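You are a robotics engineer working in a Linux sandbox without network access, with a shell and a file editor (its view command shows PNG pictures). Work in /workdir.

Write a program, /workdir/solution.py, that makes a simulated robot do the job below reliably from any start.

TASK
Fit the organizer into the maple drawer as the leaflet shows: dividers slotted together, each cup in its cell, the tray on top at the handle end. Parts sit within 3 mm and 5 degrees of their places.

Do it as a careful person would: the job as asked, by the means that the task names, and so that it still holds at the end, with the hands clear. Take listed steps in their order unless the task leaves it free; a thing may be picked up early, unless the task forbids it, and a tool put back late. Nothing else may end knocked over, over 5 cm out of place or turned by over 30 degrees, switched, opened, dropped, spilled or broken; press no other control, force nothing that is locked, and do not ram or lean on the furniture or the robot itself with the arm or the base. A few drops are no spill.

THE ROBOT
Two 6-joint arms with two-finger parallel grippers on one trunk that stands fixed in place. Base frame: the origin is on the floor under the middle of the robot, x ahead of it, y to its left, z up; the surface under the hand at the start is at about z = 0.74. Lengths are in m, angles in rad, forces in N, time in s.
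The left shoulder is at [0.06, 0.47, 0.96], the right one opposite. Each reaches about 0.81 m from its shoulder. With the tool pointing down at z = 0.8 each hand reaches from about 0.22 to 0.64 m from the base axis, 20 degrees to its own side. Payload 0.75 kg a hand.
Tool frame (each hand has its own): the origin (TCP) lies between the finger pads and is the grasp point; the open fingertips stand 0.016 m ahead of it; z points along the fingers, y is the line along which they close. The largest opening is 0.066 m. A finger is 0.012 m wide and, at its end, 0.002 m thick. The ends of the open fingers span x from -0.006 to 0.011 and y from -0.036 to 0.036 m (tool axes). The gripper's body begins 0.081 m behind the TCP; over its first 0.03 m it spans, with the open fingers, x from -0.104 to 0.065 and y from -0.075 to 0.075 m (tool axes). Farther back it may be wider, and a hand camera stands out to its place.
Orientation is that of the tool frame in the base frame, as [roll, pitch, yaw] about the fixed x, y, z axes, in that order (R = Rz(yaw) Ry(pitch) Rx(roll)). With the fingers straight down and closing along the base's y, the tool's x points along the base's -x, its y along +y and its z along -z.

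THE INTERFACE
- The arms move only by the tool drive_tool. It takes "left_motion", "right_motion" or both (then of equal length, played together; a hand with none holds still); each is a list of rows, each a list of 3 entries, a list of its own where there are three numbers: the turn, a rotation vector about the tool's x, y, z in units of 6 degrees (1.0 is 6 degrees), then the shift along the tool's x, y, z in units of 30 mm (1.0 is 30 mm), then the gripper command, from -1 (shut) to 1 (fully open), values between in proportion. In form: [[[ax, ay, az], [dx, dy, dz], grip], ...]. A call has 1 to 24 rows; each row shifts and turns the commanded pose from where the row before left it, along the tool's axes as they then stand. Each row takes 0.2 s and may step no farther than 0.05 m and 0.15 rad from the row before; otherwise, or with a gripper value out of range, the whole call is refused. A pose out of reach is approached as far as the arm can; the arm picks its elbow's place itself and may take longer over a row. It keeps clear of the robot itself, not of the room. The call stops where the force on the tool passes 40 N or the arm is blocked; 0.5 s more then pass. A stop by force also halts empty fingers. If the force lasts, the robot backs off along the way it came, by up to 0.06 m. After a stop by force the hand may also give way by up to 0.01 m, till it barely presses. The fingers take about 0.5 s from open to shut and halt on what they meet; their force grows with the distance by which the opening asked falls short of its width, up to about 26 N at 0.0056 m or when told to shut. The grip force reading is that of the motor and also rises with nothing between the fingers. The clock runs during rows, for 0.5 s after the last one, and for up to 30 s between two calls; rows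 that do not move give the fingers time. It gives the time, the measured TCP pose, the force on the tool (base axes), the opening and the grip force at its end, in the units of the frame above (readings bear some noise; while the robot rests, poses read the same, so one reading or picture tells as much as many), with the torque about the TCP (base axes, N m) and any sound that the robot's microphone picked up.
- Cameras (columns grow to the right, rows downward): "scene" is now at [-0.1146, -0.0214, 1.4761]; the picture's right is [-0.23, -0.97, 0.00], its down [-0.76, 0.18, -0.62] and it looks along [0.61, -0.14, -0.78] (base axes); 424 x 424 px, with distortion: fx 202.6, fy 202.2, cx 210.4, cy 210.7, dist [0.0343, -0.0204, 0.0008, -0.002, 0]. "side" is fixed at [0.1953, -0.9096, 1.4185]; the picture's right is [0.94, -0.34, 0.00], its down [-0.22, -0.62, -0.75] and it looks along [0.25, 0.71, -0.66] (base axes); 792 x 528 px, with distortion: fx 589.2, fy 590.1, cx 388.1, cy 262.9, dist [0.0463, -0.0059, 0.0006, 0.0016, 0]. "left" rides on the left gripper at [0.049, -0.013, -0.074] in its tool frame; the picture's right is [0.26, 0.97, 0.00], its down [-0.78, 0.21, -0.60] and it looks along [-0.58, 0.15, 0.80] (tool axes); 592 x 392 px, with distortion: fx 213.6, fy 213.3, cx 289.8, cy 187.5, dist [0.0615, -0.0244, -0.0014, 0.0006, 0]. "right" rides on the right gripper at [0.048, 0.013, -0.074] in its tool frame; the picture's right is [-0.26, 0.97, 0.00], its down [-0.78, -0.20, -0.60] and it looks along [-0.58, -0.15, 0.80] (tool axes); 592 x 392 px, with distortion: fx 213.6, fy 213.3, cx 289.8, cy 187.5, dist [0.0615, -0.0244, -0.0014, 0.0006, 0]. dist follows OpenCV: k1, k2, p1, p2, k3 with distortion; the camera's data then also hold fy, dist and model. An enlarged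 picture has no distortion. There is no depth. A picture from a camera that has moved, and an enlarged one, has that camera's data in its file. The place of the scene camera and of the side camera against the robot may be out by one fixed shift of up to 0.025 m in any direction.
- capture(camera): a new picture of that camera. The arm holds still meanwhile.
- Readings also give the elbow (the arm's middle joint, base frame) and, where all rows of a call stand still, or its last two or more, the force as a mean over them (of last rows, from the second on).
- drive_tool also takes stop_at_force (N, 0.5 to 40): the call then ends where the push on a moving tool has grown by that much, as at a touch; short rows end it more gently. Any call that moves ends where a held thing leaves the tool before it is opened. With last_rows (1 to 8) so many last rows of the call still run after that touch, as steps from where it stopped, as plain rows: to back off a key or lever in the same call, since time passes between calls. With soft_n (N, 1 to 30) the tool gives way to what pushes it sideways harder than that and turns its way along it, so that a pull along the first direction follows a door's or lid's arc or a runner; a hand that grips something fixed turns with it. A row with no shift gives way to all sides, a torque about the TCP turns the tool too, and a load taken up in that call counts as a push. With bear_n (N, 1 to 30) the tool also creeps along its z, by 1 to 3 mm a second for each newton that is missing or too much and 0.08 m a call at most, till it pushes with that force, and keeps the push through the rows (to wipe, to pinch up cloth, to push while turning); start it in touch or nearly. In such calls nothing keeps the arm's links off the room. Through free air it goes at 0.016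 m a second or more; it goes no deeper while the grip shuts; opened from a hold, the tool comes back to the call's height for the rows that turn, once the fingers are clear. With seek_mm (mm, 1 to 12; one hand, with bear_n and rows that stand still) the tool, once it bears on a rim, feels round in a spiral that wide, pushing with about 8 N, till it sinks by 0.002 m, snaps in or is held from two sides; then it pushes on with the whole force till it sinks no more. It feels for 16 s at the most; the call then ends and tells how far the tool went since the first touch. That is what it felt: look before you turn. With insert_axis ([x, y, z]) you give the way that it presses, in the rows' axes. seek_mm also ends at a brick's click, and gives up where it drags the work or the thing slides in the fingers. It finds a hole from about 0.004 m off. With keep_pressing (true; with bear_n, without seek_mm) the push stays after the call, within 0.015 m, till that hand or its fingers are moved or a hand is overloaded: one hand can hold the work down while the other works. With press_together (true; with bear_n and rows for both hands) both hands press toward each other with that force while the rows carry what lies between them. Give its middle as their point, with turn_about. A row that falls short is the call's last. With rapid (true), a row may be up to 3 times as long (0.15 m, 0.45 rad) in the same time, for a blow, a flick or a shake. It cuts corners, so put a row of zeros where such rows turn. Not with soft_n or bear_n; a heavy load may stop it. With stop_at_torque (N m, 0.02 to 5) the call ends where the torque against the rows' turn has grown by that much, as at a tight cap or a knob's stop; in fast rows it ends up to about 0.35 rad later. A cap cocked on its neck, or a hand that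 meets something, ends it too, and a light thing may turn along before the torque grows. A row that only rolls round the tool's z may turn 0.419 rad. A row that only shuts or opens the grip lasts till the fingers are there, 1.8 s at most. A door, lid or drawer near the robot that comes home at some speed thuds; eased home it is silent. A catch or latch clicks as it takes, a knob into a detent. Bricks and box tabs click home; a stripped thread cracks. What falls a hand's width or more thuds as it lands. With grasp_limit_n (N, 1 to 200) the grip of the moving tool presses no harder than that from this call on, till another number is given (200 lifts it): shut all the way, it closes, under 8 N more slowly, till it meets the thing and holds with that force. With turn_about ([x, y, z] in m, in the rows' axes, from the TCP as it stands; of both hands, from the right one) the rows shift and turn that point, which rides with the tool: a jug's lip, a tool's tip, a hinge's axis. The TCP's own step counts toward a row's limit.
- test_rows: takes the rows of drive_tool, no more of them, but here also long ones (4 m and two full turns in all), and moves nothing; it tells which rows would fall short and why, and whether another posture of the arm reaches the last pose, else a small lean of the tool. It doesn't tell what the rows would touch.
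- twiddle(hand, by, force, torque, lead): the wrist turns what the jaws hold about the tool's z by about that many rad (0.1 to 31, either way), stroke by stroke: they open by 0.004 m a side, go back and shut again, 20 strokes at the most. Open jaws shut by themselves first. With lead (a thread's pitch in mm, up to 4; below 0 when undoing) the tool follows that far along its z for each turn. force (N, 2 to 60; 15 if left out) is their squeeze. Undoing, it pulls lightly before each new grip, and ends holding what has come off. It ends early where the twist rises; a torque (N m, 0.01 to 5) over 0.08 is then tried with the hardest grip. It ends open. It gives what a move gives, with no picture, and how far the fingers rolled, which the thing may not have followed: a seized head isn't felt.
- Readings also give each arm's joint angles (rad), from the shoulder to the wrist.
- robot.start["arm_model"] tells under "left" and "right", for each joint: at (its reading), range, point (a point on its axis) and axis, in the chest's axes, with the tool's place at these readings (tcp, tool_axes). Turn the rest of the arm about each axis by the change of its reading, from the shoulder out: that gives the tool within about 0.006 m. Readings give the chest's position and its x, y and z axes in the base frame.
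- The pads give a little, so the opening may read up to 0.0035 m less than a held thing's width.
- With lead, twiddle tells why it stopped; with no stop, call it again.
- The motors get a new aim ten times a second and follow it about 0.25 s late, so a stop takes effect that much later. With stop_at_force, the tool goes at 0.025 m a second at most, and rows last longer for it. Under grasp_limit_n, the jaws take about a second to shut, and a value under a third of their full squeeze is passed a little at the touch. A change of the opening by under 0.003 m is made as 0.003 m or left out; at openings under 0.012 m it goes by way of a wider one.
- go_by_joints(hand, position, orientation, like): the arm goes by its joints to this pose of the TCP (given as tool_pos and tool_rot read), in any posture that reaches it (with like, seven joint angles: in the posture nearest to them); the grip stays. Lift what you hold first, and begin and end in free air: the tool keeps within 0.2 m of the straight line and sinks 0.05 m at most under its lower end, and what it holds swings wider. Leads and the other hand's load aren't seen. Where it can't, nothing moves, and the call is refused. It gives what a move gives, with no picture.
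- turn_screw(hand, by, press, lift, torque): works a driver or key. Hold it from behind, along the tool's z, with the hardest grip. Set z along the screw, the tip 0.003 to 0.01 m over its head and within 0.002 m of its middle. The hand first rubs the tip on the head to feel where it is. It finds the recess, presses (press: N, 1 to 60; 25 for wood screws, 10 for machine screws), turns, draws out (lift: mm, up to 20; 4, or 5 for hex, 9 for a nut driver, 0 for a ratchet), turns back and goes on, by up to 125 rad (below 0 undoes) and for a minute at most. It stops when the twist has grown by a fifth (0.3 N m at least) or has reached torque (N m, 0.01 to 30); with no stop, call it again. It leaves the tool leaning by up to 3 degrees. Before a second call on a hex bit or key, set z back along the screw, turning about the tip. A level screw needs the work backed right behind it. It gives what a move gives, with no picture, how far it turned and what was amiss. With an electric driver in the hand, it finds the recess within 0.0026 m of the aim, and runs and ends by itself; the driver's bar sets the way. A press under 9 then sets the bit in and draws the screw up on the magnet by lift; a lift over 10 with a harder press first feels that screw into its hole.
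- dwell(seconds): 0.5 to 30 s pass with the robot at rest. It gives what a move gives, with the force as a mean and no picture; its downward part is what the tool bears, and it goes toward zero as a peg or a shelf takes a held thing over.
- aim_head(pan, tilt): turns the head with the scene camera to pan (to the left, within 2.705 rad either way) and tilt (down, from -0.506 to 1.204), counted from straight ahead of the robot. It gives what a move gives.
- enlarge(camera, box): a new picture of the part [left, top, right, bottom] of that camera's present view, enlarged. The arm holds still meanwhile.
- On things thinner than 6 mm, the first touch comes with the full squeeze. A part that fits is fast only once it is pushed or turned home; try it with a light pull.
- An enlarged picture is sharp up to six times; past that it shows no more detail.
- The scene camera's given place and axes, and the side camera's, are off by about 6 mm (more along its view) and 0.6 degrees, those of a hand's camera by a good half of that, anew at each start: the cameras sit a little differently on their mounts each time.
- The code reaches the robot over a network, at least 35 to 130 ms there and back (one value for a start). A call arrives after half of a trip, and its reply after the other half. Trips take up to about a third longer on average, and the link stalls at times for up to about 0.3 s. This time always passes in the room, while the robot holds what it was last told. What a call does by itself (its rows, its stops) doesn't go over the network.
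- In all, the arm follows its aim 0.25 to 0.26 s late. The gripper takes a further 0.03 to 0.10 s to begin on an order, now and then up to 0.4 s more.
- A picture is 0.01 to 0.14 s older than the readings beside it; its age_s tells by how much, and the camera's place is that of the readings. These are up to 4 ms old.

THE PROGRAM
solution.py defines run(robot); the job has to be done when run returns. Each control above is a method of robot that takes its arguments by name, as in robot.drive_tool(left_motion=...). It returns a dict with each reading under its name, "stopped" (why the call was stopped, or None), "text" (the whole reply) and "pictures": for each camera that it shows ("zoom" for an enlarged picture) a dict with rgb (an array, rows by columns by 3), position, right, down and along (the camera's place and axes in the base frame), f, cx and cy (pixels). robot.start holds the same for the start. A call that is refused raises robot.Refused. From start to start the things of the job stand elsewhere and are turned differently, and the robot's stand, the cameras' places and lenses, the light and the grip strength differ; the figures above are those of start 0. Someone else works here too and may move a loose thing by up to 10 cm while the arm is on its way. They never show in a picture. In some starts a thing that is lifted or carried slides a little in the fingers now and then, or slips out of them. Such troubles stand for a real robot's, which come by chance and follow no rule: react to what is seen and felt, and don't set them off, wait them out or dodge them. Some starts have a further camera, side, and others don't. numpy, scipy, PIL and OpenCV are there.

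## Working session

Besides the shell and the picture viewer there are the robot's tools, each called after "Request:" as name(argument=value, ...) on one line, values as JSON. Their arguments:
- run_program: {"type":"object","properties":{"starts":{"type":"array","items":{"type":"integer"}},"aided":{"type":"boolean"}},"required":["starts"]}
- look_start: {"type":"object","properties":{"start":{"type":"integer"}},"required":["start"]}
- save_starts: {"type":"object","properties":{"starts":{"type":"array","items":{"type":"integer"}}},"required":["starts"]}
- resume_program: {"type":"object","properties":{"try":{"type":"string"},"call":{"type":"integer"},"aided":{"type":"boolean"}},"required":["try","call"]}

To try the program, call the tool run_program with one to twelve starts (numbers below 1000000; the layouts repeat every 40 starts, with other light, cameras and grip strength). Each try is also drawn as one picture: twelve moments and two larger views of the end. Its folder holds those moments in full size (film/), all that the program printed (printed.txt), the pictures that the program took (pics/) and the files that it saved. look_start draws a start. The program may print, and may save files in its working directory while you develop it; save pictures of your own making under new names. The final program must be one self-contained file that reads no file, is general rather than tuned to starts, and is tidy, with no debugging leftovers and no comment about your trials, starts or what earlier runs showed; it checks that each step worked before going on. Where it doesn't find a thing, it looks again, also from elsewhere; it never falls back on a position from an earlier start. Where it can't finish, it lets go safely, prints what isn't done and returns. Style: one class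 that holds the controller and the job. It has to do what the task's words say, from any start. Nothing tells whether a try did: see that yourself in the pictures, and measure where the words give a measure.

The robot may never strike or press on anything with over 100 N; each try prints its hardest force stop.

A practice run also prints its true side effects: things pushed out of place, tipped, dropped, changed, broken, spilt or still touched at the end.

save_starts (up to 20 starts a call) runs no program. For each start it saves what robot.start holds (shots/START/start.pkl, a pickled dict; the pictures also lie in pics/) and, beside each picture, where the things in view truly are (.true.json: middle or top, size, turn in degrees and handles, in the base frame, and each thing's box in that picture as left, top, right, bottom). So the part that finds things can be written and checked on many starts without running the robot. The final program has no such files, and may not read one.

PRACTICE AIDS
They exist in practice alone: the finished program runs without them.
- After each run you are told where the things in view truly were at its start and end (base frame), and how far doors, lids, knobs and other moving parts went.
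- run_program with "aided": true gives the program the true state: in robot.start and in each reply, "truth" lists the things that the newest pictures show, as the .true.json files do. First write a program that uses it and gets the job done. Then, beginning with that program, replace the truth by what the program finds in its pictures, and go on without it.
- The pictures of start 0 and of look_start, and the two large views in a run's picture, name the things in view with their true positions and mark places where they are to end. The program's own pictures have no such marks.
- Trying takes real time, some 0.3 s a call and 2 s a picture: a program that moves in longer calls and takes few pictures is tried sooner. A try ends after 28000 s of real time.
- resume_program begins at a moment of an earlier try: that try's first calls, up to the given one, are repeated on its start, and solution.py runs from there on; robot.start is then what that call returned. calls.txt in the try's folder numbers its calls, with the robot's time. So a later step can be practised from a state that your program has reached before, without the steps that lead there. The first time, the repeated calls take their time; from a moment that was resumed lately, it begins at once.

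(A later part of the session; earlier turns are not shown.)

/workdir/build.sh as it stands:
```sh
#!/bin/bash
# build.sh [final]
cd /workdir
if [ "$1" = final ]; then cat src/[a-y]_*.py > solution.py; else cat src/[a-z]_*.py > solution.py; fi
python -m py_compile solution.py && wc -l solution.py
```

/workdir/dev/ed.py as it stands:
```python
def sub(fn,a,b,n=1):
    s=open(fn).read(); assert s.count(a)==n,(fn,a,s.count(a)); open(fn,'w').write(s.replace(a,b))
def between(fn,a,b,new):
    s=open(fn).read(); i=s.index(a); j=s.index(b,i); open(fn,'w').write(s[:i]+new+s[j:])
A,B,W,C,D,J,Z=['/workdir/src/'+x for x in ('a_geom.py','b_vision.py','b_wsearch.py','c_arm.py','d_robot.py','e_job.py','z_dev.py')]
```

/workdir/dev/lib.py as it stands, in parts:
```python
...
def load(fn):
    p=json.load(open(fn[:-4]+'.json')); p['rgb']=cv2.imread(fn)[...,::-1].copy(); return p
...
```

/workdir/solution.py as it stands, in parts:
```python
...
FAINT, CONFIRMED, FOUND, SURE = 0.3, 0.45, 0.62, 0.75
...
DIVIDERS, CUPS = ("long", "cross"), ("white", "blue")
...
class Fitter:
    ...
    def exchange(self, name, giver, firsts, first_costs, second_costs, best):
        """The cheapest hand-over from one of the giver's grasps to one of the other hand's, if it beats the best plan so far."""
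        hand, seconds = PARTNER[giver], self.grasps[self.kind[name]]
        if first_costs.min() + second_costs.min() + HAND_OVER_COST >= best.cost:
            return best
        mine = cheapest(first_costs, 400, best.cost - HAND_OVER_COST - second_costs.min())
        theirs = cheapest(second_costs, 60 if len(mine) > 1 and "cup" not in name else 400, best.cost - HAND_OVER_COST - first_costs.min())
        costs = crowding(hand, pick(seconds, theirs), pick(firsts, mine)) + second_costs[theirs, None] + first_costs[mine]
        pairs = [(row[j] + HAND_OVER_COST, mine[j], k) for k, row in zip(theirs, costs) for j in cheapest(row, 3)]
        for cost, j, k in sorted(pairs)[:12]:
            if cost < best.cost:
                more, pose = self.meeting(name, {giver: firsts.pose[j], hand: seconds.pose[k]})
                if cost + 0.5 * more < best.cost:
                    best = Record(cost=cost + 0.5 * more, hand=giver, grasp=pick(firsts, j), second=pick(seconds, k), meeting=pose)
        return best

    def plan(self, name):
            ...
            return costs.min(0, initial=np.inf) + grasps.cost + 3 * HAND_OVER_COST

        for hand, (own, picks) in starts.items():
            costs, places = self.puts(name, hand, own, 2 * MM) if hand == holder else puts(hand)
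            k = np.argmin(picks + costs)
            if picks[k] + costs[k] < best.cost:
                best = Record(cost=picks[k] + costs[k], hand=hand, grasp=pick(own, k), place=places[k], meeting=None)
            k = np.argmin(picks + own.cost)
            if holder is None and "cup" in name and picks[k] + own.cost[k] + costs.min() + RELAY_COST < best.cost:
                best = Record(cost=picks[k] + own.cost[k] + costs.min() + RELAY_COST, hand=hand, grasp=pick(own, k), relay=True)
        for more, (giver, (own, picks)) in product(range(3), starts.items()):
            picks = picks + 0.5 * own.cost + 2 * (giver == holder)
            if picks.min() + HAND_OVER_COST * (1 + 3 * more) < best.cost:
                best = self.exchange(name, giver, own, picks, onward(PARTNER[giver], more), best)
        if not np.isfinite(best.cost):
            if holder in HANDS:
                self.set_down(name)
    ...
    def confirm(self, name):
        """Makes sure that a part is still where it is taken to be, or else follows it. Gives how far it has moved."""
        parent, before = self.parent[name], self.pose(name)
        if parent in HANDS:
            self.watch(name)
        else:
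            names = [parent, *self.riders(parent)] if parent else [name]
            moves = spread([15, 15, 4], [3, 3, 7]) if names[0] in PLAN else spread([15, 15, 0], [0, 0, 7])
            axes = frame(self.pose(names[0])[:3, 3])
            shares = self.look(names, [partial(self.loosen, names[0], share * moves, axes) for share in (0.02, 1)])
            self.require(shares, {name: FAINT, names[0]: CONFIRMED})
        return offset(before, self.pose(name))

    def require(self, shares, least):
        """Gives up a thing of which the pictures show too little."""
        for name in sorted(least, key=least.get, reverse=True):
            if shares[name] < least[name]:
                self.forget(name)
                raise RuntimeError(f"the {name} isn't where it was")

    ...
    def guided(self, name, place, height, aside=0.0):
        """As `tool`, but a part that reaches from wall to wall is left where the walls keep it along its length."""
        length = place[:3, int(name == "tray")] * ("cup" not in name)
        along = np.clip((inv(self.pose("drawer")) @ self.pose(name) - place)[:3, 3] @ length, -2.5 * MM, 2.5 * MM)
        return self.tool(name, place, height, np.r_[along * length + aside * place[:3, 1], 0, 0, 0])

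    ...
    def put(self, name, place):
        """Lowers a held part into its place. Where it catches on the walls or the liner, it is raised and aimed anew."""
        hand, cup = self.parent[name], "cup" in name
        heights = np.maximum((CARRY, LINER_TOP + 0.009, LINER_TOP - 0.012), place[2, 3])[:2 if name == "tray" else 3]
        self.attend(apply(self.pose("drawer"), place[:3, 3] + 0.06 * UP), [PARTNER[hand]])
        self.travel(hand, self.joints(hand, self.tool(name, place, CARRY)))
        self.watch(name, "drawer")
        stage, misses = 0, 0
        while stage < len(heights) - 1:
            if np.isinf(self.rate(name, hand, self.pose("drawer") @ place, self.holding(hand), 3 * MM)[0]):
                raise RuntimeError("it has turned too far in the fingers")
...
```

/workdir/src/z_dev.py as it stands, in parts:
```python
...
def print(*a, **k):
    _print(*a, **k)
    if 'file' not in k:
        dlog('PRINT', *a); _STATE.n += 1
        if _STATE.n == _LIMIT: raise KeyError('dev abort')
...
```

```bash
cd /workdir && cat src/b_vision.py src/c_arm.py
```

```text
# ---------------------------------------------------------------- pictures

# The shares of its edges that pictures must show: to keep a thing that is hard to see, to measure it,
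# to take it as found, and to search no further.
FAINT, CONFIRMED, FOUND, SURE = 0.3, 0.45, 0.62, 0.75
SUNK = 3 * MM


def camera_pose(picture):
    return frame(picture["position"], rot(rotvec(np.array([picture["right"], picture["down"], picture["along"]], float).T)))


def make_view(picture):
    """A picture without distortion, with its gradients and its colours in log terms."""
    rgb, f = np.ascontiguousarray(picture["rgb"]), picture["f"]
    free = np.ones(rgb.shape[:2], np.uint8)
    if "dist" in picture:
        lens, ideal = (np.array([[f, 0, picture["cx"]], [0, fy, picture["cy"]], [0, 0, 1]]) for fy in (picture["fy"], f))
        maps = cv2.initUndistortRectifyMap(lens, np.array(picture["dist"], float), None, ideal, rgb.shape[1::-1], cv2.CV_32FC1)
        rgb = cv2.remap(rgb, *maps, cv2.INTER_CUBIC, borderMode=cv2.BORDER_REPLICATE)
        free = cv2.erode(cv2.remap(free, *maps, cv2.INTER_NEAREST), np.ones((3, 3)))
    smooth = cv2.GaussianBlur(rgb.astype(np.float32), (0, 0), 0.8)
    red, green, blue = np.log(smooth + 8).transpose(2, 0, 1)
    bright = (red + green + blue) / 3
    # Shade warms every colour; the terms in `bright` take that out.
    look = np.dstack([bright, green - (red + blue) / 2 + 0.06 * bright, blue - red - 0.45 * bright])
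    return Record(rgb=rgb, f=f, centre=np.array([picture["cx"], picture["cy"]]), free=free, pose=camera_pose(picture),
                  gx=cv2.Sobel(smooth, -1, 1, 0) / 8, gy=cv2.Sobel(smooth, -1, 0, 1) / 8, look=look)


def stitch(tiles):
    """Enlarged pictures of one camera, joined into one."""
    f = np.mean([tile["f"] for tile in tiles])
    centres = np.array([[tile["cx"], tile["cy"]] for tile in tiles])
    centre = centres.max(0)
    size = (centre - centres.min(0) + tiles[0]["rgb"].shape[1::-1]).astype(int)
    rgb = np.zeros((size[1], size[0], 3), np.uint8)
    for tile, own in zip(tiles, centres):
        scale = f / tile["f"]
        cv2.warpAffine(np.ascontiguousarray(tile["rgb"]), np.c_[np.eye(2) * scale, centre - scale * own],
                       tuple(size.tolist()), rgb, cv2.INTER_LINEAR, cv2.BORDER_TRANSPARENT)
    return dict(tiles[0], rgb=rgb, f=f, cx=centre[0], cy=centre[1])


def project(view, points):
    """The pixels and depths of points."""
    local = apply(inv(view.pose), points)
    return view.centre + view.f * local[..., :2] / np.maximum(local[..., 2:], MM), local[..., 2]


def sample(image, pixels):
    return cv2.remap(image, pixels.astype(np.float32), None, cv2.INTER_LINEAR)


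def cast(view, pixels, bodies, favourite, shrink=0.0):
    """What the pixels would show: depth, material, face and whether that face looks up.

    The favourite body still shows where it is reckoned to be sunk a little into another."""
    rays = np.c_[(pixels - view.centre) / view.f, np.ones(len(pixels))] @ view.pose[:3, :3].T
    every = np.arange(len(rays))
    depth, material = np.full(len(rays), 9.0), np.full(len(rays), TABLE)
    face, top = np.full(len(rays), -1), np.ones(len(rays), int)
    for k, (shape, pose) in enumerate(bodies):
        eye, way = apply(inv(pose), view.pose[:3, 3]), (rays @ pose[:3, :3])[:, None] + 1e-12
        ends = (shape.low + shrink - eye) / way, (shape.high - shrink - eye) / way
        entry = np.minimum(*ends)
        reach = entry.max(2)
        reach[(reach > np.maximum(*ends).min(2)) | (reach < 0)] = np.inf
        box = reach.argmin(1)
        reach = reach[every, box] + SUNK * (k != favourite)
        hit = reach < depth
        axis = entry[every, box].argmax(1)[hit]
        depth[hit], material[hit] = reach[hit], shape.material[box[hit]]
        face[hit], top[hit] = 3 * k + axis, np.abs(pose[2, axis]) > 0.7
    return depth, material, face, top


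def pick(record, keep):
    return Record(**{name: values[keep] for name, values in vars(record).items()})


def join(records):
    return Record(**{name: np.concatenate([vars(record)[name] for record in records]) for name in vars(records[0])})


def spaced(view, points, along, gap):
    """Those points of straight edges that lie in the free part of a view, some pixels apart."""
    pixel, depth = project(view, points)
    tangent = project(view, points + along * MM)[0] - pixel
    step = np.linalg.norm(tangent, axis=1) + 1e-9
    keep = (depth > 0.03) & (pixel > 4).all(1) & (pixel < np.array(view.free.shape[::-1]) - 5).all(1)
    keep[keep] = view.free[pixel[keep, 1].astype(int), pixel[keep, 0].astype(int)]
    keep &= np.diff(np.cumsum(step * keep) // gap, prepend=-1) > 0
    return pick(Record(index=np.arange(len(points)), point=points, pixel=pixel, depth=depth,
                       normal=tangent[:, ::-1] * [-1, 1] / step[:, None]), keep)


def outline(view, bodies, k, gap=8, clean=True):
    """The visible edges of one of the bodies, each with the change of colour expected across it."""
    shape, pose = bodies[k]
    e = spaced(view, apply(pose, shape.points), shape.along @ pose[:3, :3].T, gap)
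    e = pick(e, cast(view, e.pixel, bodies, k, 0.05 * MM)[0] > e.depth - 0.1 * MM)
    across = np.vstack([e.pixel + side * e.normal for side in (-2, -0.3, 0.3, 2)])
    depth, material, face, top = (values.reshape(4, -1) for values in cast(view, across, bodies, k))
    jumps = np.diff(depth, axis=0)
    jump = np.sign(jumps[1]) * (np.abs(jumps[1]) > np.abs(jumps[::2]).max(0) + SUNK + MM)
    e.sides, e.edge = material[[0, 3]].T, shape.edge[e.index]
    e.change = LOOKS[material[3], top[3]] - LOOKS[material[0], top[0]]
    e.change[:, 0] -= 0.4 * jump * ~e.change.any(1)
    keep = e.change.any(1)
    if clean:
        keep &= (face[0] == face[1]) & (face[2] == face[3]) & (material[0] == material[1]) & (material[2] == material[3])
    # A rounded edge shows where the line of sight grazes it, or else at its middle.
    faces, radius = shape.faces[e.index] @ pose[:3, :3].T, shape.radius[e.index]
    facing = np.einsum("nfi,ni->nf", faces, view.pose[:3, 3] - e.point)
    grazed = facing.prod(1) < 0
    share = np.where(grazed[:, None], np.abs(facing[:, ::-1]), 1.0)
    share /= np.linalg.norm(share, axis=1, keepdims=True)
    e.point = apply(pose, (shape.points * (1 - shape.taper))[e.index]) + np.einsum("n,nf,nfi->ni", radius, share - 1, faces)
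    e.pixel = project(view, e.point)[0]
    return pick(e, keep & (grazed | (radius < 2.5 * MM)))


def agreement(seen, expected):
    """How well a change of colour agrees with the expected one, from -1 to 1."""
    seen, expected = seen / LOOK_SPREAD, expected / LOOK_SPREAD
    return (seen * expected).sum(-1) / np.sqrt(((seen ** 2).sum(-1) + 0.01) * ((expected ** 2).sum(-1) + 0.25))


def edges_near(view, e, reach, keep):
    """For each edge point, the likeliest edges across it in the picture: distances and weights."""
    steps = np.arange(-reach - 3, reach + 4)
    normal, tangent = e.normal[:, None], e.normal[:, None, ::-1] * [1, -1]
    line = e.pixel[:, None] + steps[:, None] * normal
    gx, gy, look, free = (np.mean([sample(image, line + side * tangent) for side in (-3, -1, 1, 3)], 0)
                          for image in (view.gx, view.gy, view.look, view.free.astype(np.float32)))
    across, along = (np.linalg.norm(gx * way[..., :1] + gy * way[..., 1:], axis=2) for way in (normal, tangent))
    before, here, after = across[:, 2:-4], across[:, 3:-3], across[:, 4:-2]
    peak = (here > before) & (here >= after) & (free[:, 1:-5] > 0.99) & (free[:, 5:-1] > 0.99)
    distance = steps[3:-3] + peak * 0.5 * (before - after) / np.minimum(before - 2 * here + after, -1e-6)
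    colour = agreement(look[:, 5:-1] - look[:, 1:-5], e.change[:, None])
    weight = (peak * here ** 2 / (here ** 2 + 12) * np.exp(-0.5 * (along[:, 3:-3] / (0.25 * here + 0.7)) ** 2)
              / (1 + np.exp(0.6 - 6 * colour)))
    best = np.argsort(-weight, 1)[:, :keep]
    return np.take_along_axis(distance, best, 1), np.take_along_axis(weight, best, 1)


def slots_shown(view, divider, others):
    """How well a picture bears out a divider's slots: above zero for, below zero against."""
    shape, e = divider[0], outline(view, [divider, *others], 0, 5)
    e = pick(e, (shape.along[e.index, 0] == 0) & (np.abs(shape.points[e.index, 0]) < shape.high.max() - 5 * MM))
    if not len(e.index):
        return 0.0
    weight = edges_near(view, e, int(np.clip(3 * MM * view.f / e.depth.mean(), 2, 20)), 1)[1][:, 0]
    _, edge, size = np.unique(e.edge, return_inverse=True, return_counts=True)
    return (weight - 0.25) @ size[edge] ** -0.5


def sight(views, bodies, root, state, limit):
    """The edge points of the first bodies in all views, how they move with the state, and the pictures' edges near them."""
    parts = []
    for v, (view, twists) in enumerate(zip(views, root)):
        moved = [(shape, nudge(pose, own @ state)) for (shape, pose), own in zip(bodies, twists)] + bodies[len(twists):]
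        for k, own in enumerate(twists):
            e = outline(view, moved, k)
            count, pair = len(e.index), v * len(twists) + k
            if count:
                pull = np.c_[e.normal * view.f, -(e.normal * (e.pixel - view.centre)).sum(1)] / e.depth[:, None] @ view.pose[:3, :3].T
                e.gain = np.c_[pull, np.cross(e.point - moved[k][1][:3, 3], pull)] @ own
                doubt = np.percentile(np.linalg.norm(e.gain, axis=1), 80)
                e.distance, e.weight = edges_near(view, e, int(np.clip(3 * min(doubt, limit) + 3, 5, 70)), 5 if limit > 5 else 3)
                e.pair, e.doubt, e.edge = np.full(count, pair), np.full(count, doubt), e.edge + 1000 * pair
                e.noise = (0.2 * MM * view.f / e.depth) ** 2
                parts.append(e)
    return join(parts) if parts else None


def match(e, state, limit, starts):
    """Slides edge points onto the pictures' edges, from several starts, within `limit` pixels."""
    gain, unit, wide = e.gain, np.eye(len(state)), np.minimum(e.doubt, limit)
    _, edge, size = np.unique(e.edge, return_inverse=True, return_counts=True)
    share = size[edge] ** -0.5
    moves = np.random.default_rng(0).normal(size=(starts if wide.max() > 1.2 else 1, len(state))) * (wide / e.doubt).min()
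    moves[0] = 0
    for blur in np.maximum(np.outer(0.75 ** np.arange(13), np.maximum(0.35 * wide, 1)), np.sqrt(0.8 + e.noise)):
        miss = e.distance - (moves @ gain.T)[..., None]
        odds = e.weight * np.exp(-0.5 * (miss / blur[:, None]) ** 2)
        trust = share / (odds.sum(2) + 0.1) / blur ** 2
        stiffness = (gain.T * (odds.sum(2) * trust)[:, None]) @ gain + unit
        push = ((odds * miss).sum(2) * trust) @ gain - state - moves
        moves = moves + 1.3 * np.linalg.solve(stiffness, push[..., None])[..., 0]
    merit = (np.log1p(odds.max(2) / 0.1) - 0.7) @ share - 0.5 * ((state + moves) ** 2).sum(1)
    results = []
    for k in np.argsort(-merit):
        if len(results) < 3 and all(np.abs(gain @ (moves[k] - other.move)).max() > 4 for other in results):
            chosen = np.arange(len(gain)), odds[k].argmax(1)
            good = odds[k][chosen] / (odds[k][chosen] + 0.1)
            count, shown = np.bincount(e.pair), np.bincount(e.pair, good > 0.6)
            # The points of one edge share their errors, so each edge counts as two readings.
            trust = good / (0.16 + np.bincount(edge, good)[edge] / 2 * (0.06 + e.noise)) * ((shown > CONFIRMED * count) | (count < 10))[e.pair]
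            information = gain.T * trust @ gain + unit
            found = state + np.linalg.solve(information, gain.T * trust @ e.distance[chosen] - state)
            results.append(Record(state=found, move=moves[k], merit=merit[k], information=information, edges=e, good=good > 0.6))
    return results


def fit(views, bodies, root, reach):
    """The state that best lays the first bodies' edges on those of all the pictures.

    In each view each of these bodies is nudged by root[view, body] @ state; the state is a priori a unit normal."""
    beam = [Record(state=np.zeros(root.shape[-1]))]
    for limit, starts, keep in ((reach, 64, 3), (min(reach, 5), 16, 2), (1.5, 1, 1), (1.0, 1, 1)):
        sights = [(sight(views, bodies, root, guess.state, limit), guess.state) for guess in beam]
        results = sorted((result for e, state in sights if e for result in match(e, state, limit, starts)), key=lambda result: -result.merit)
        if not results:
            return None
        beam = [result for result in results[:keep] if result.merit > results[0].merit - 30]
    best, pairs = beam[0], root.shape[:2]
    best.count, good = (np.bincount(best.edges.pair, values, np.prod(pairs)).reshape(pairs) for values in (None, best.good))
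    best.share = good / np.maximum(best.count, 1)
    return best


# ---------------------------------------------------------------- arms

JOINTS = [0, 1, 3, 4, 5, 6]
FINGERTIP = np.array([5, 0, 16]) * MM
FULL_OPENING = 0.066
BENT = 0.5  # the elbow's least angle


def links(chain, angles):
    """How each of the six links has moved from where it is with all joints at zero."""
    turns = rot((angles[..., None] * chain.axes).reshape(-1, 3)).reshape(*angles.shape, 3, 3)
    poses = np.zeros((*angles.shape, 4, 4))
    poses[..., :3, :3], poses[..., 3, 3] = turns, 1
    poses[..., :3, 3] = chain.points - (turns @ chain.points[..., None])[..., 0]
    for k in range(1, 6):
        poses[..., k, :, :] = poses[..., k - 1, :, :] @ poses[..., k, :, :]
    return poses


def forward(chain, angles):
    return links(chain, angles)[..., 5, :, :] @ chain.tool


def screws(chain, angles):
    """The joints' axes as twists about the base frame's origin, in columns."""
    poses = links(chain, angles)
    axes = (poses[:, :3, :3] @ chain.axes[..., None])[..., 0]
    return np.c_[np.cross(apply(poses, chain.points[:, None])[:, 0], axes), axes].T


def make_chain(model, chest):
    axes, points, angles, limits = (np.array(model[key])[JOINTS] for key in ("axis", "point", "at", "range"))
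    chain = Record(axes=axes / np.linalg.norm(axes, axis=1, keepdims=True), points=points + chest)
    back = links(chain, -angles)
    return Record(axes=(back[:, :3, :3] @ chain.axes[..., None])[..., 0], limits=limits,
                  points=apply(back, chain.points[:, None])[:, 0],
                  tool=back[5] @ frame(model["tcp"] + chest, rot(rotvec(np.transpose(model["tool_axes"])))))


def inverse(chain, poses):
    """The joint angles, elbow up, for tool poses; the elbow is straight where they are out of reach."""
    shoulder, elbow, wrist = chain.points[[1, 2, 4]]
    motion = (poses @ inv(chain.tool)).reshape(-1, 4, 4)
    x, y, z = (apply(motion, wrist[None])[:, 0] - shoulder).T
    upper, lower = elbow - shoulder, wrist - elbow
    a, b = np.linalg.norm(upper), np.linalg.norm(lower)
    bend = np.arccos(np.clip((x * x + y * y + z * z - a * a - b * b) / (2 * a * b), -1, 1))
    rise = np.arctan2(np.hypot(x, y), z) - np.arctan2(b * np.sin(bend), a + b * np.cos(bend))
    angles = np.zeros((len(motion), 6))
    angles[:, 0] = np.arctan2(y, x) * np.sign(chain.axes[0, 2])
    angles[:, 1] = rise - np.arctan2(upper[0], upper[2])
    angles[:, 2] = rise + bend - np.arctan2(lower[0], lower[2]) - angles[:, 1]
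    basis = np.c_[chain.axes[3], chain.axes[4], np.cross(chain.axes[3], chain.axes[4])]
    rest = basis.T @ np.swapaxes(links(chain, angles)[:, 2, :3, :3], 1, 2) @ motion[:, :3, :3] @ basis
    angles[:, 3] = np.arctan2(rest[:, 1, 0], -rest[:, 2, 0])
    angles[:, 4] = np.arccos(np.clip(rest[:, 0, 0], -1, 1))
    angles[:, 5] = np.arctan2(rest[:, 0, 1], rest[:, 0, 2]) * np.sign(chain.axes[5] @ chain.axes[3])
    return angles.reshape(*poses.shape[:-2], 6)


def strain(chain, angles):
    """How awkward a posture is; infinite near the ends of the joints' travel or of the reach."""
    low, high = chain.limits.T + np.outer([1, -1], [0.08, 0.04, 0.08, 0.08, 0.08, 0.08])
    low[2], low[3], high[3], low[4] = BENT, -2.0, 2.0, 0.25
    cost = (np.maximum(1.0 - angles[..., 2], 0) / 0.35) ** 2 + 0.3 * angles[..., 3] ** 2 + 4 * np.maximum(np.abs(angles[..., 5]) - 2.6, 0) ** 2
    return np.where(((angles > low) & (angles < high)).all(-1), cost, np.inf)


def wedge(near, far, gap=6):
    """Points on the hull of two rectangles (x span, y span, z), given in mm."""
    ends = np.array([[[x, y, z] for x in xs for y in ys] for xs, ys, z in (near, far)], float).reshape(2, 2, 2, 3)
    counts = [int(np.linalg.norm(np.diff(ends, axis=k), axis=-1).max() / gap) + 2 for k in range(3)]
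    grid = np.array(list(product(*(np.linspace(0, 1, count) for count in counts))))
    weights = np.stack([1 - grid, grid], 2)[(grid % 1 == 0).any(1)]
    return np.einsum("na,nb,nc,abci->ni", weights[:, 0], weights[:, 1], weights[:, 2], ends) * MM


FINGER = [wedge(((0, 10), (0, 2), 16), ((-11, 17), (3, 14), -13), 7),
          wedge(((-11, 17), (3, 14), -13), ((-23, 24), (6, 26), -42), 11),
          wedge(((-26, 27), (6, 27), -42), ((-28, 29), (8, 28), -78), 15)]
PALM = [wedge(((-21, 21), (-77, 77), -78), ((-21, 21), (-77, 77), -104), 16),
        wedge(((-39, 33), (-30, 30), -87), ((-39, 25), (-30, 30), -220), 25),
        wedge(((-104, -96), (-22, 22), -95), ((-114, -39), (-22, 22), -122), 20),
        wedge(((-114, -39), (-22, 22), -122), ((-85, -39), (-22, 22), -142), 25)]
LENS = wedge(((50, 60), (3, 23), -69), ((36, 68), (3, 23), -90), 15)


def gripper(hand, opening):
    """The gripper's convex pieces as points in the tool's frame."""
    fingers = [(piece + [0, opening / 2, 0]) * [1, side, 1] for piece in FINGER for side in (-1, 1)]
    return fingers + PALM + [LENS * [1, 1 if hand == "right" else -1, 1]]


def gripper_points(hand, opening):
    """The gripper's points and the room that each is to be given."""
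    points = np.vstack(gripper(hand, opening))
    return points, np.interp(points[:, 2], [-0.08, 0.0], [8 * MM, 2 * MM])


def limbs(chain, angles):
    """Points along the middle of the upper arm and the forearm."""
    poses = links(chain, angles)
    shoulder, elbow, wrist = (apply(poses[..., k, :, :], chain.points[k:k + 1]) for k in (1, 2, 4))
    share = np.linspace(0, 1, 8)[:, None]
    return np.concatenate([shoulder + share * (elbow - shoulder), elbow + share * (wrist - elbow)], -2)


def pointing(position, target, roll=0.0):
    """The tool's pose with its fingers toward a target."""
    way = np.subtract(target, position)
    axis = np.cross(-UP, way)
    lean = axis / np.linalg.norm(axis) * np.arctan2(np.linalg.norm(axis), -way[2])
    return frame(position, rot(lean) @ np.diag([-1.0, 1, -1]) @ rot(UP * roll))


def distance(points, bodies, far=0.03):
    """Each point's distance from the nearest body, negative inside, and `far` at the most."""
    columns = points.reshape(-1, 3).T.astype(np.float32, order="C")
    result = np.full(columns.shape[1], far)
    for shape, pose in bodies:
        back, lows, highs = inv(pose).astype(np.float32), shape.low[..., None].astype(np.float32), shape.high[..., None].astype(np.float32)
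        local = back[:3, :3] @ columns + back[:3, 3:]
        near = ((local > lows.min(0) - far) & (local < highs.max(0) + far)).all(0)
        local, best = local.compress(near, 1), result[near]
        for low, high in zip(lows, highs):
            out = np.maximum(low - local, local - high)
            best = np.minimum(best, np.sqrt((np.maximum(out, 0) ** 2).sum(0)) + np.minimum(out.max(0), 0))
        result[near] = best
    return result.reshape(points.shape[:-1])


def block(x, y, z):
    return Record(low=np.array([[x[0], y[0], z[0]]]), high=np.array([[x[1], y[1], z[1]]])), np.eye(4)


# ---------------------------------------------------------------- grasps and places

def make_grasps(kind):
    """Every way to hold a part: the tool's pose in the part's frame, the width held, the opening to come with, a cost."""
    x, y, z = np.eye(3)
    leans = np.arange(-50, 51, 5)
    places = []  # the fingertips' place, the closing axis, the side that the hand comes from, width, opening
    if kind in DIVIDERS:
        half = SHAPES[kind].high[:, 0].max() / MM
        for a in np.arange(-140, 141, 10):
            if abs(a) < half - 10 and all(abs(a - slot) > 9 for slot in (CROSS_SLOTS if kind == "long" else LONG_SLOTS)):
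                places.append(((a, 0, 17), y, z, 6, 26))
                if a % 20 == 0:
                    places += [((a, 0, 23), y, -z, 6, 26)] + [((a, -1.5 * s, 20), z, s * y, 40, 52) for s in (-1, 1)]
    elif kind == "drawer":
        places += [((a, 108 * s, 56), y, z, 8, 30) for a in np.arange(-120, 61, 20) for s in (-1, 1)]
        places += [((158, a, 56), x, z, 8, 30) for a in (-60, 0, 60)] + [((-171, a, 86), x, z, 18, 40) for a in (-60, 0, 60)]
    elif kind == "tray":
        for a in np.arange(-80, 81, 20):
            places += [((0, a, 9), x, z, 56, 66), ((0, a, 13), x, -z, 56, 66)]
            places += [((26 * s, a, 11), x, z, 4, 22) for s in (-1, 1)]
            places += [((14 * s, a, 11), z, s * x, 22, 44) for s in (-1, 1)]
    else:
        for across, other in ((x, y), (y, x)):
            places += [(44 * z, across, z, 55, 66), (16 * z, across, -z, 53, 66)]
            places += [(50 * z + a * other, across, z, 56, 66) for a in (-12, 0, 12)]
            places += [(44 * z + 26 * s * across + a * other, across, z, 3, 22) for s in (-1, 1) for a in (-8, 0, 8)]
            places += [(25 * z + 8 * s * other, across, s * other, 54, 66) for s in (-1, 1)]
    found = []
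    for (tip, closing, side, width, opening), flip in product(places, (-1, 1)):
        axes = np.c_[np.cross(flip * closing, -side), flip * closing, -side] @ rot(np.outer(leans * DEG, y))
        poses = np.array([frame(np.array(tip) * MM, turned) for turned in axes]) @ frame(-FINGERTIP)
        free = distance(apply(poses, gripper_points("left", opening * MM)[0]), [(SHAPES[kind], np.eye(4))], 4 * MM).min(1) > 3 * MM
        lever = np.hypot(*tip[:2]) * SHAPES[kind].corners.max() / 0.008
        cost = (leans / 40) ** 2 + (lever * MM) ** 2 + 0.5 * (width < 5) + 3 * (side[2] < 0.5) + 1.5 * (kind in CUPS and tip[2] > 48)
        found += [(pose, width * MM, opening * MM, own) for pose, own in zip(poses[free], cost[free])]
    return Record(**dict(zip(("pose", "width", "opening", "cost"), map(np.array, zip(*found)))))


def crowding(hand, few, many):
    """How much each of a few grasps by one hand (rows) is in the way of each of many by the other."""
    clouds = np.array([apply(pose, gripper_points(PARTNER[hand], opening)[0][::3]) for pose, opening in zip(many.pose, many.opening)])
    trees = [cKDTree(apply(pose, gripper_points(hand, opening)[0])) for pose, opening in zip(few.pose, few.opening)]
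    gaps = np.array([tree.query(clouds, distance_upper_bound=0.05)[0].min(1) for tree in trees]).reshape(len(trees), len(clouds))
    return np.where(gaps > 0.02, (np.maximum(0.04 - gaps, 0) / 0.015) ** 2, np.inf)


def cheapest(costs, count, limit=np.inf):
    order = np.argsort(costs)[:count]
    return order[costs[order] < limit]


def make_touches(spots):
    """Ways to set the shut fingertips on one of some spots from above, the first spot best, in the form of grasps."""
    poses, costs = [], []
    for (k, spot), lean, way, roll in product(enumerate(spots), (0, 0.3, 0.6), *[np.arange(8) * np.pi / 4] * 2):
        axes = rot(lean * np.array([np.cos(way), np.sin(way), 0])) @ np.diag([-1.0, 1, -1]) @ rot(UP * roll)
        poses.append(frame(spot, axes) @ frame(-FINGERTIP))
        costs.append(0.6 * k + 4 * lean ** 2 + np.cos(roll) ** 2)
    return Record(pose=np.array(poses), opening=np.zeros(len(poses)), cost=np.array(costs))


def attitudes(kind, fallen):
    """How a thing may rest on a level surface: upright, or rolled over about its length."""
    rolls = (0, 45, -45, 90, -90) if kind in DIVIDERS else (0, 90, -90, 180)
    turned = [frame(axes=rot(np.eye(3)[int(kind == "tray")] * roll * DEG)) for roll in (rolls if fallen else [0])]
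    base = 0 if kind in STANDS else 3 * MM
    return [lifted(pose, base - apply(pose, SHAPES[kind].corners)[:, 2].min()) for pose in turned]


# Each part's kind and its place in the drawer, in the leaflet's order.
PLAN = {
    "first long divider": ("long", flat(0, -0.035, 0.008)),
    "second long divider": ("long", flat(0, 0.035, 0.008)),
    "first cross divider": ("cross", flat(0.085, 0, 0.008, 90 * DEG)),
    "second cross divider": ("cross", flat(0.020, 0, 0.008, 90 * DEG)),
    "white cup": ("white", flat(0.0525, 0.069, 0.008)),
    "blue cup": ("blue", flat(0.0525, -0.069, 0.008)),
    "tray": ("tray", flat(-0.100, 0, 0.048))}
DIVIDERS, CUPS = ("long", "cross"), ("white", "blue")
STANDS = {"drawer": np.array([(0.3, 0.7), (-0.35, 0.2)]), "rack": np.array([(0.3, 0.7), (0.0, 0.55)])}
HALF_TURNS = np.array([frame(0.02 * UP, rot(np.pi * axis)) @ frame(-0.02 * UP) for axis in np.eye(4)[:, 1:]])
SYMMETRY = {"drawer": 1, "rack": 1, "long": 1, "cross": 2, "white": 4, "blue": 4, "tray": 2}


def alike(kind, pose):
    """The poses in which a part looks as it does in this one."""
    return [pose @ flat(0, 0, 0, 2 * np.pi * k / SYMMETRY[kind]) for k in range(SYMMETRY[kind])]
```

```bash
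cd /workdir && cp -r src src_old10 && python - <<'E'
import sys; sys.path.insert(0,'dev')
from ed import *
sub(J,'self.require(shares, {name: FAINT, names[0]: CONFIRMED})','self.require(shares, {name: FAINT, names[0]: FAINT if self.kind[names[0]] in DIVIDERS else CONFIRMED})')
sub(J,'60 if len(mine) > 1 and "cup" not in name else 400','60 if len(mine) > 1 and self.kind[name] not in CUPS else 400')
sub(J,'if holder is None and "cup" in name and','if holder is None and self.kind[name] in CUPS and')
sub(J,'* ("cup" not in name)','* (self.kind[name] not in CUPS)')
sub(J,'self.parent[name], "cup" in name','self.parent[name], self.kind[name] in CUPS')
E
grep -n '"cup"' src/*.py; ./build.sh final; python -m pyflakes solution.py 2>&1 | head; awk '{ if (length($0) > 140) print FILENAME": "FNR": "length($0) }' solution.py; cat src/z_dev.py
```

```text
1661 solution.py
python3.13: No module named pyflakes
solution.py: 132: 146
solution.py: 391: 143
solution.py: 405: 141
solution.py: 545: 143
solution.py: 1258: 149
solution.py: 1542: 148


# ======================= development only
import pickle, time, traceback, sys, os
np.set_printoptions(suppress=True, linewidth=220, precision=2)
_LOG = open('dev.txt', 'w')
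_STATE = Record(calls=0, truth=None, n=0, t=0, fits=[], moves=[], snaps=[], looks=[])
def dlog(*a):
    print(f'[{_STATE.calls}]', *a, file=_LOG, flush=True)
def _bare(r): return {a: (b if a != 'pictures' else {c: {d: e for d, e in p.items() if d != 'rgb'} for c, p in b.items()}) for a, b in r.items()}
class _Rec:
    def __init__(s, robot):
        s._r = robot; s.start = robot.start; s.Refused = robot.Refused; s.log = []
    def __getattr__(s, name):
        def call(**k):
            r = getattr(s._r, name)(**k); _STATE.calls += 1
            if r.get('truth') and r.get('pictures'): _STATE.truth = r['truth']
            _STATE.t = r.get('time_s', _STATE.t); _STATE.reply = r
            for p in (r.get('pictures') or {}).values(): p['call'] = _STATE.calls
            s.log.append((name, k, _bare(r)))
            odd = [l for l in r.get('text', '').split('\n') if any(w in l for w in ('reach', 'short', 'sound', 'heard', 'thud'))]
            if r.get('stopped') or odd: dlog('REPLY', name, r.get('stopped'), '|', odd)
            return r
        return call
_KIND = {'maple drawer case': 'drawer', 'long divider': 'long', 'cross divider': 'cross', 'blue organizer cup': 'blue', 'white organizer cup': 'white', 'sliding top tray': 'tray', 'divider board': 'rack'}
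def _wrap(name, after=None, before=None):
    old = getattr(Fitter, name)
    def new(self, *a, **k):
        t0 = time.time(); pre = before(self, *a, **k) if before else None
        r = old(self, *a, **k)
        if after: after(self, r, time.time() - t0, pre, *a, **k)
        return r
    setattr(Fitter, name, new)
def _tw(t): return str(np.round(t / spread(1, 1), 1))
def _short(n): return ''.join(w[0] for w in n.split()) if ' ' in n else n
def _draw(v, r):
    scale = 1.5 if v.rgb.shape[1] < 700 else 1
    im = cv2.resize(v.rgb[..., ::-1], None, fx=scale, fy=scale, interpolation=cv2.INTER_CUBIC)
    m = cv2.resize(v.free.astype(np.uint8), None, fx=scale, fy=scale, interpolation=cv2.INTER_NEAREST)
    cv2.drawContours(im, cv2.findContours(m, cv2.RETR_LIST, cv2.CHAIN_APPROX_SIMPLE)[0], -1, (255, 128, 0), 1)
    if r is not None:
        for u, n, g in zip(r.edges.pixel, r.edges.normal, r.good):
            t = n[::-1] * [1, -1]; a = (u + .5 - 2 * t) * scale - .5; b = (u + .5 + 2 * t) * scale - .5
            cv2.line(im, tuple((a * 16).astype(int).tolist()), tuple((b * 16).astype(int).tolist()), (0, 255, 0) if g else (0, 0, 255), 1, cv2.LINE_AA, 4)
    return im
def _true(self, n):
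    if not _STATE.truth: return ''
    T = _STATE.truth['things'] if isinstance(_STATE.truth, dict) else _STATE.truth
    c = self.corners(n).mean(0) if n != 'drawer' else apply(self.pose(n), np.array([-.0275, 0, .05]))
    t = min((t for t in T if _KIND.get(t['name']) == self.kind[n]), key=lambda t: np.linalg.norm(c - t['centre']), default=None)
    return '' if t is None else f" vs truth {np.round((c - t['centre']) * 1e3).astype(int)} tilt {t.get('tilt')}"
def _rel(self, n):
    if n in PLAN and 'drawer' not in self.lost:
        t = offset(np.eye(4), inv(self.nearest_place(n)) @ self.pose(n))
        if np.abs(t[:2]).max() < .03:
            J = adjoint(inv(self.pose(n))) @ (self.influence(n) - self.influence('drawer'))
            return ' rel ' + _tw(t) + ' sd ' + str(np.round(np.sqrt(np.diag(J @ self.covariance @ J.T)) / spread(1, 1), 1))
    return ''
def _m1(self, r, dt, pre, views, names, *a, **k): _STATE.looks.append((r, views))
_wrap('measure', _m1)
ESTIMATE = ('parent', 'local', 'slack', 'covariance')
def _snap(self): return deepcopy({k: vars(self)[k] for k in (*ESTIMATE, 'angles', 'width', 'lost', 'eyes', 'keep_out', 'grip', 'opening', 'focus', 'attempt')})
def _w0(self, pictures, names, *a, **k):
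    _STATE.looks = []; return _snap(self)
def _w1(self, r, dt, pre, pictures, names, guesses, *a, **k):
    n = names[0]; L = _STATE.looks; best, views = [l for l in L if hasattr(l[0], 'estimate')][-1]
    if views:
        ims = []
        for j, v in enumerate(views.values()):
            sel = best.edges.pair // len(names) == j if hasattr(best, 'edges') else None
            ims.append(_draw(v, None if sel is None else Record(edges=pick(best.edges, sel), good=best.good[sel])))
        H = max(i.shape[0] for i in ims)
        cv2.imwrite(f'fit{_STATE.calls:03d}.jpg', np.hstack([cv2.copyMakeBorder(i, 0, H - i.shape[0], 0, 0, 0) for i in ims]), [cv2.IMWRITE_JPEG_QUALITY, 80])
    dlog(f'  look {dt:.1f}s', ''.join(c[0] for c in views), ' '.join(_short(x) + ':' + '/'.join(f'{100 * s:.0f}' for s in best.share[:, j]) for j, x in enumerate(names)).replace('drawer', 'D'), f'= {r[n]:.2f}',
         [round(l[0].merit) for l in L], 'inn', _tw(offset(np.eye(4), inv(pre['local'][n]) @ self.local[n])) if n not in self.lost else np.round(self.pose(n)[:3, 3], 3), _rel(self, n), _true(self, n))
    _STATE.snaps.append(dict(call=_STATE.calls, names=list(names), pre=pre, post=_snap(self), pictures={c: {d: e for d, e in p.items() if d != 'rgb'} for c, p in pictures.items()}))
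_wrap('weigh', _w1, _w0)
def _f1(self, r, dt, pre, hand, postures, *a, **k):
    c = self.chain[hand]; e = offset(forward(c, postures[-1]), forward(c, self.angles[hand]))
    dlog(f'    mv {hand[0]} n{len(postures)} d{np.linalg.norm(forward(c, postures[-1])[:3, 3] - forward(c, pre)[:3, 3]) * 1e3:.1f} err', np.round(e[:3] * 1e3, 1), 'q', np.round((self.angles[hand] - postures[-1]) * 1e3).astype(int), 'w', self.width[hand])
    _STATE.moves.append((hand, pre, postures[-1], self.angles[hand], len(postures), _STATE.calls, _STATE.t))
_wrap('follow', _f1, lambda self, hand, *a, **k: self.angles[hand].copy())
def _g(g):
    T = g.pose
    return f'tip {np.round(apply(T, FINGERTIP) * 1e3)} z {np.round(T[:3, 2], 2)} w {getattr(g, "width", 0) * 1e3:.0f}'
_wrap('plan', lambda self, r, dt, pre, name: dlog(f'PLAN {name} {dt:.1f}s cost {r.cost:.1f}', r.hand, _g(r.grasp), 'RELAY' if hasattr(r, 'relay') else f'z {r.place[2, 3]:.3f}' if r.meeting is None else f'> {_g(r.second)} at {np.round(r.meeting[:3, 3], 2)}'))
for _n in ('grasp', 'hand_over', 'put', 'calibrate', 'press', 'locate', 'install', 'inspect', 'set_down', 'forget', 'enter', 'let_go', 'drag', 'shove'):
    _wrap(_n, None, lambda self, *a, _n=_n, **k: dlog(_n.upper(), [x for x in a if isinstance(x, (str, bool))], f't={_STATE.t}'))
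_wrap('locate', None, lambda self, name, view: _STATE.snaps.append(dict(call=_STATE.calls, locate=name, pre=_snap(self))))
_wrap('calibrate', lambda self, r, dt, pre, hand: dlog('  slack', np.round(self.slack[hand] * 1e3), 'mount', _tw(offset(self.mount[hand], self.local[hand + ' camera'])), 'trim', np.round(self.trim[hand] * 1e3).tolist()))
_wrap('jaws', lambda self, r, dt, pre, hand, o: dlog('    jaws', hand, round(o, 3), self.width[hand]))
_wrap('travel', lambda self, r, dt, pre, hand, goal: dlog(f'    travel {hand} {dt:.1f}s', np.round(goal, 2)))
_print = print
def print(*a, **k):
    _print(*a, **k)
    if 'file' not in k:
        dlog('PRINT', *a); _STATE.n += 1
        if _STATE.n == _LIMIT: raise KeyError('dev abort')
_LIMIT = 7
def run(robot):
    rec = _Rec(robot); t0 = time.time(); c0 = time.process_time()
    f = Fitter(rec)
    try: f.work()
    except Exception:
        dlog(traceback.format_exc()); _print(traceback.format_exc()[-600:])
    finally:
        _print('real', round(time.time() - t0), 'cpu', round(time.process_time() - c0), 'calls', _STATE.calls, 'sim', _STATE.t)
        pickle.dump(dict(log=rec.log, moves=_STATE.moves, snaps=_STATE.snaps, start=_bare(robot.start)), open('log.pkl', 'wb'))
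```

```bash
cd /workdir && ls runs | tail -30; cat summ.py | head -60; ls runs/023* | head -30
```

```text
017_start56
017_start73
018_start114
018_start87
018_start94
018_start96
019_start101
019_start118
019_start85
019_start98
020_start121
020_start122
020_start123
020_start126
020_start135
020_start139
020_start153
020_start156
021_start160
021_start162
021_start165
021_start171
022_start172
022_start177
022_start181
022_start186
023_start172
023_start177
023_start181
023_start189
import json,glob,pickle
for s in range(40):
    T={}
    for f in glob.glob(f'shots/{s}/pics/*.true.json'):
        for t in json.load(open(f))['things']:
            T[(t['name'],tuple(t['centre']))]=t
    d=pickle.load(open(f'shots/{s}/start.pkl','rb'))
    print('==',s,d['left_tool_pos'],d['right_tool_pos'],d['chest position'],d['head pan, tilt'],list(d['pictures']), d['pictures']['scene']['position'], d['pictures']['left']['rgb'].shape,d['pictures']['left']['f'])
    for k in sorted(T):
        t=T[k]; print('   ',t['name'],t['centre'],t['size'],t['yaw'])
runs/023_start172:
calls.txt
dev.txt
film
film.png
fit008.jpg
fit009.jpg
fit011.jpg
fit013.jpg
fit015.jpg
fit017.jpg
fit020.jpg
fit022.jpg
fit024.jpg
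fit027.jpg
fit037.jpg
fit042.jpg
fit047.jpg
fit051.jpg
fit056.jpg
fit062.jpg
fit068.jpg
fit073.jpg
fit088.jpg
fit091.jpg
fit109.jpg
fit112.jpg
fit129.jpg
fit132.jpg
fit137.jpg
```

```bash
cd /workdir && ls shots/0/pics shots | head -70 && python -c "
import json
d=json.load(open('shots/3/pics/000_scene.true.json'))
for t in d['things']: print(t)
print({k:v for k,v in d.items() if k!='things'})
"; ls v | head -80
```

```text
shots:
0
1
10
11
12
13
14
15
16
17
18
19
2
20
21
22
23
24
25
26
27
28
29
3
30
31
32
33
34
35
36
37
38
39
4
5
6
7
8
9

shots/0/pics:
000_left.json
000_left.png
000_left.true.json
000_right.json
000_right.png
000_right.true.json
000_scene.json
000_scene.png
000_scene.true.json
000_side.json
000_side.png
000_side.true.json
{'name': 'maple drawer case', 'centre': [0.528, -0.115, 0.79], 'size': [0.379, 0.25, 0.1], 'yaw': -95.0, 'tilt': 0, 'foot_top_z': [0.74, 0.84], 'box': [169, 155, 255, 210]}
{'name': 'long divider', 'centre': [0.519, 0.296, 0.766], 'size': [0.307, 0.006, 0.04], 'yaw': 9.0, 'tilt': 0, 'foot_top_z': [0.746, 0.786], 'box': [114, 170, 124, 226]}
{'name': 'cross divider', 'centre': [0.532, 0.213, 0.766], 'size': [0.207, 0.006, 0.04], 'yaw': 9.0, 'tilt': 0, 'foot_top_z': [0.746, 0.786], 'box': [137, 191, 143, 212]}
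{'name': 'long divider', 'centre': [0.526, 0.255, 0.766], 'size': [0.307, 0.006, 0.04], 'yaw': 9.0, 'tilt': 0, 'foot_top_z': [0.746, 0.786], 'box': [124, 180, 135, 224]}
{'name': 'cross divider', 'centre': [0.539, 0.172, 0.766], 'size': [0.207, 0.006, 0.04], 'yaw': 9.0, 'tilt': 0, 'foot_top_z': [0.746, 0.786], 'box': [144, 178, 152, 209]}
{'name': 'blue organizer cup', 'centre': [0.604, -0.386, 0.776], 'size': [0.056, 0.056, 0.06], 'yaw': -29.0, 'tilt': 0, 'foot_top_z': [0.746, 0.806], 'box': [253, 155, 267, 173]}
{'name': 'white organizer cup', 'centre': [0.439, -0.42, 0.776], 'size': [0.056, 0.056, 0.06], 'yaw': -41.0, 'tilt': 0, 'foot_top_z': [0.746, 0.806], 'box': [269, 178, 287, 197]}
{'name': 'sliding top tray', 'centre': [0.496, -0.546, 0.756], 'size': [0.056, 0.206, 0.022], 'yaw': 92.0, 'tilt': 9, 'foot_top_z': [0.74, 0.772], 'box': [283, 162, 313, 196]}
{'name': 'divider board', 'centre': [0.529, 0.234, 0.75], 'size': [0.17, 0.3, 0.02], 'yaw': -81.0, 'tilt': 0, 'foot_top_z': [0.74, 0.76], 'box': [113, 176, 159, 228]}
{'name': 'cup board', 'centre': [0.527, -0.456, 0.743], 'size': [0.17, 0.3, 0.006], 'yaw': -92.0, 'tilt': 0, 'foot_top_z': [0.74, 0.746], 'box': [252, 156, 305, 204]}
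{'time_s': 0.0}
leaf0.png
m.png
m0.png
m1.png
m16.png
mx0.png
mx16.png
plan.png
r140.jpg
r149.jpg
r159.jpg
r163.jpg
r167.jpg
r170.jpg
r175.jpg
r227.jpg
r236.jpg
r285.jpg
r287.jpg
r314.jpg
r336.jpg
r346.jpg
r348.jpg
r358.jpg
r360.jpg
r370.jpg
r393.jpg
r423.jpg
r431.jpg
r703.jpg
r714.jpg
r86.jpg
r87.jpg
r93.jpg
r97.jpg
scene.png
side0.png
side1.png
side2.png
side3.png
side4.png
```

View /workdir/v/leaf0.png

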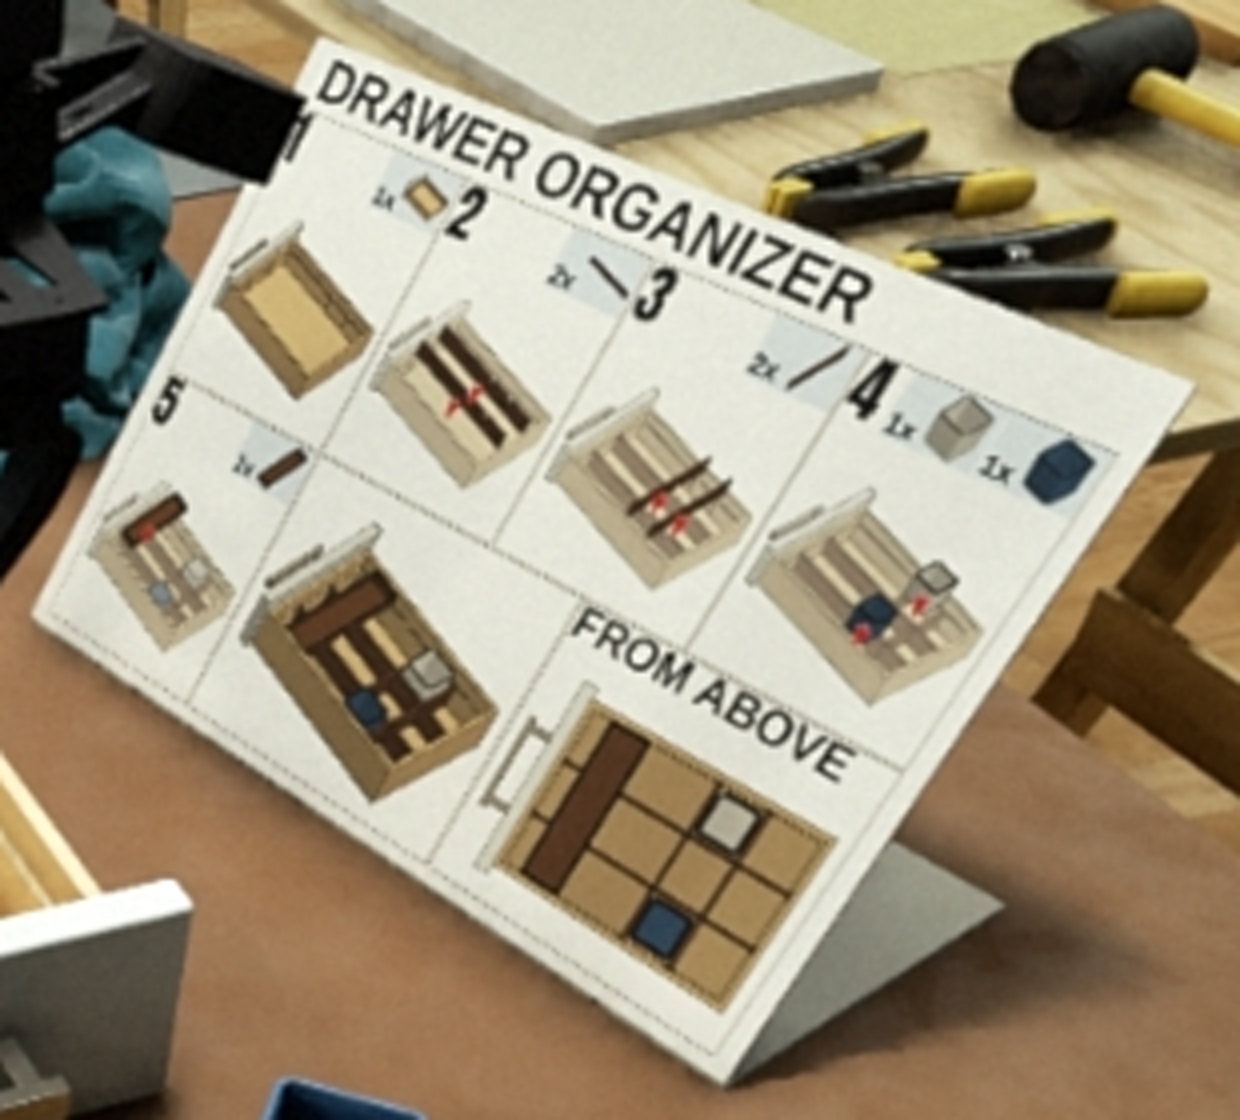

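```bash
cd /workdir && ls runs | head -60 | tr '\n' ' '; ls runs/020_start126 | tr '\n' ' ' | cut -c1-600; ls runs/020_start126/pics | head -20; ls runs/020_start126/film
```

```text
003_start14 004_start0 005_start0 006_start10 006_start11 007_start10 008_start0 008_start16 010_start0 010_start13 010_start14 010_start19 010_start2 010_start28 010_start37 010_start4 011_start4 012_start4 013_start0 013_start11 013_start31 013_start4 014_start0 014_start11 014_start31 014_start4 015_start0 015_start11 015_start31 015_start4 016_start13 016_start17 016_start34 016_start7 017_start47 017_start54 017_start56 017_start73 018_start114 018_start87 018_start94 018_start96 019_start101 019_start118 019_start85 019_start98 020_start121 020_start122 020_start123 020_start126 020_start135 020_start139 020_start153 020_start156 021_start160 021_start162 021_start165 021_start171 022_start172 022_start177 calls.txt dev.txt film film.png fit008.jpg fit009.jpg fit011.jpg fit013.jpg fit015.jpg fit017.jpg fit020.jpg fit022.jpg fit024.jpg fit027.jpg fit037.jpg fit042.jpg fit047.jpg fit052.jpg fit057.jpg fit063.jpg fit067.jpg fit073.jpg fit083.jpg fit092.jpg fit098.jpg fit102.jpg fit106.jpg fit110.jpg fit118.jpg fit123.jpg fit129.jpg fit134.jpg fit138.jpg fit146.jpg fit152.jpg fit156.jpg fit160.jpg fit170.jpg fit179.jpg fit188.jpg fit192.jpg fit196.jpg fit200.jpg fit208.jpg fit213.jpg fit219.jpg fit223.jpg fit228.jpg fit236.jpg fit242.jpg fit246.jpg fit251.jpg fit263.jpg fit273.jpg fit277.jpg fit281.
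000_left.json
000_left.png
000_right.json
000_right.png
000_scene.json
000_scene.png
000_side.json
000_side.png
002_scene.json
002_scene.png
006_zoom.json
006_zoom.png
007_zoom.json
007_zoom.png
008_zoom.json
008_zoom.png
009_zoom.json
009_zoom.png
011_left.json
011_left.png
00_0s.png
01_35s.png
02_90s.png
03_134s.png
04_177s.png
05_248s.png
06_313s.png
07_448s.png
08_556s.png
09_691s.png
10_956s.png
11_1019s.png
```

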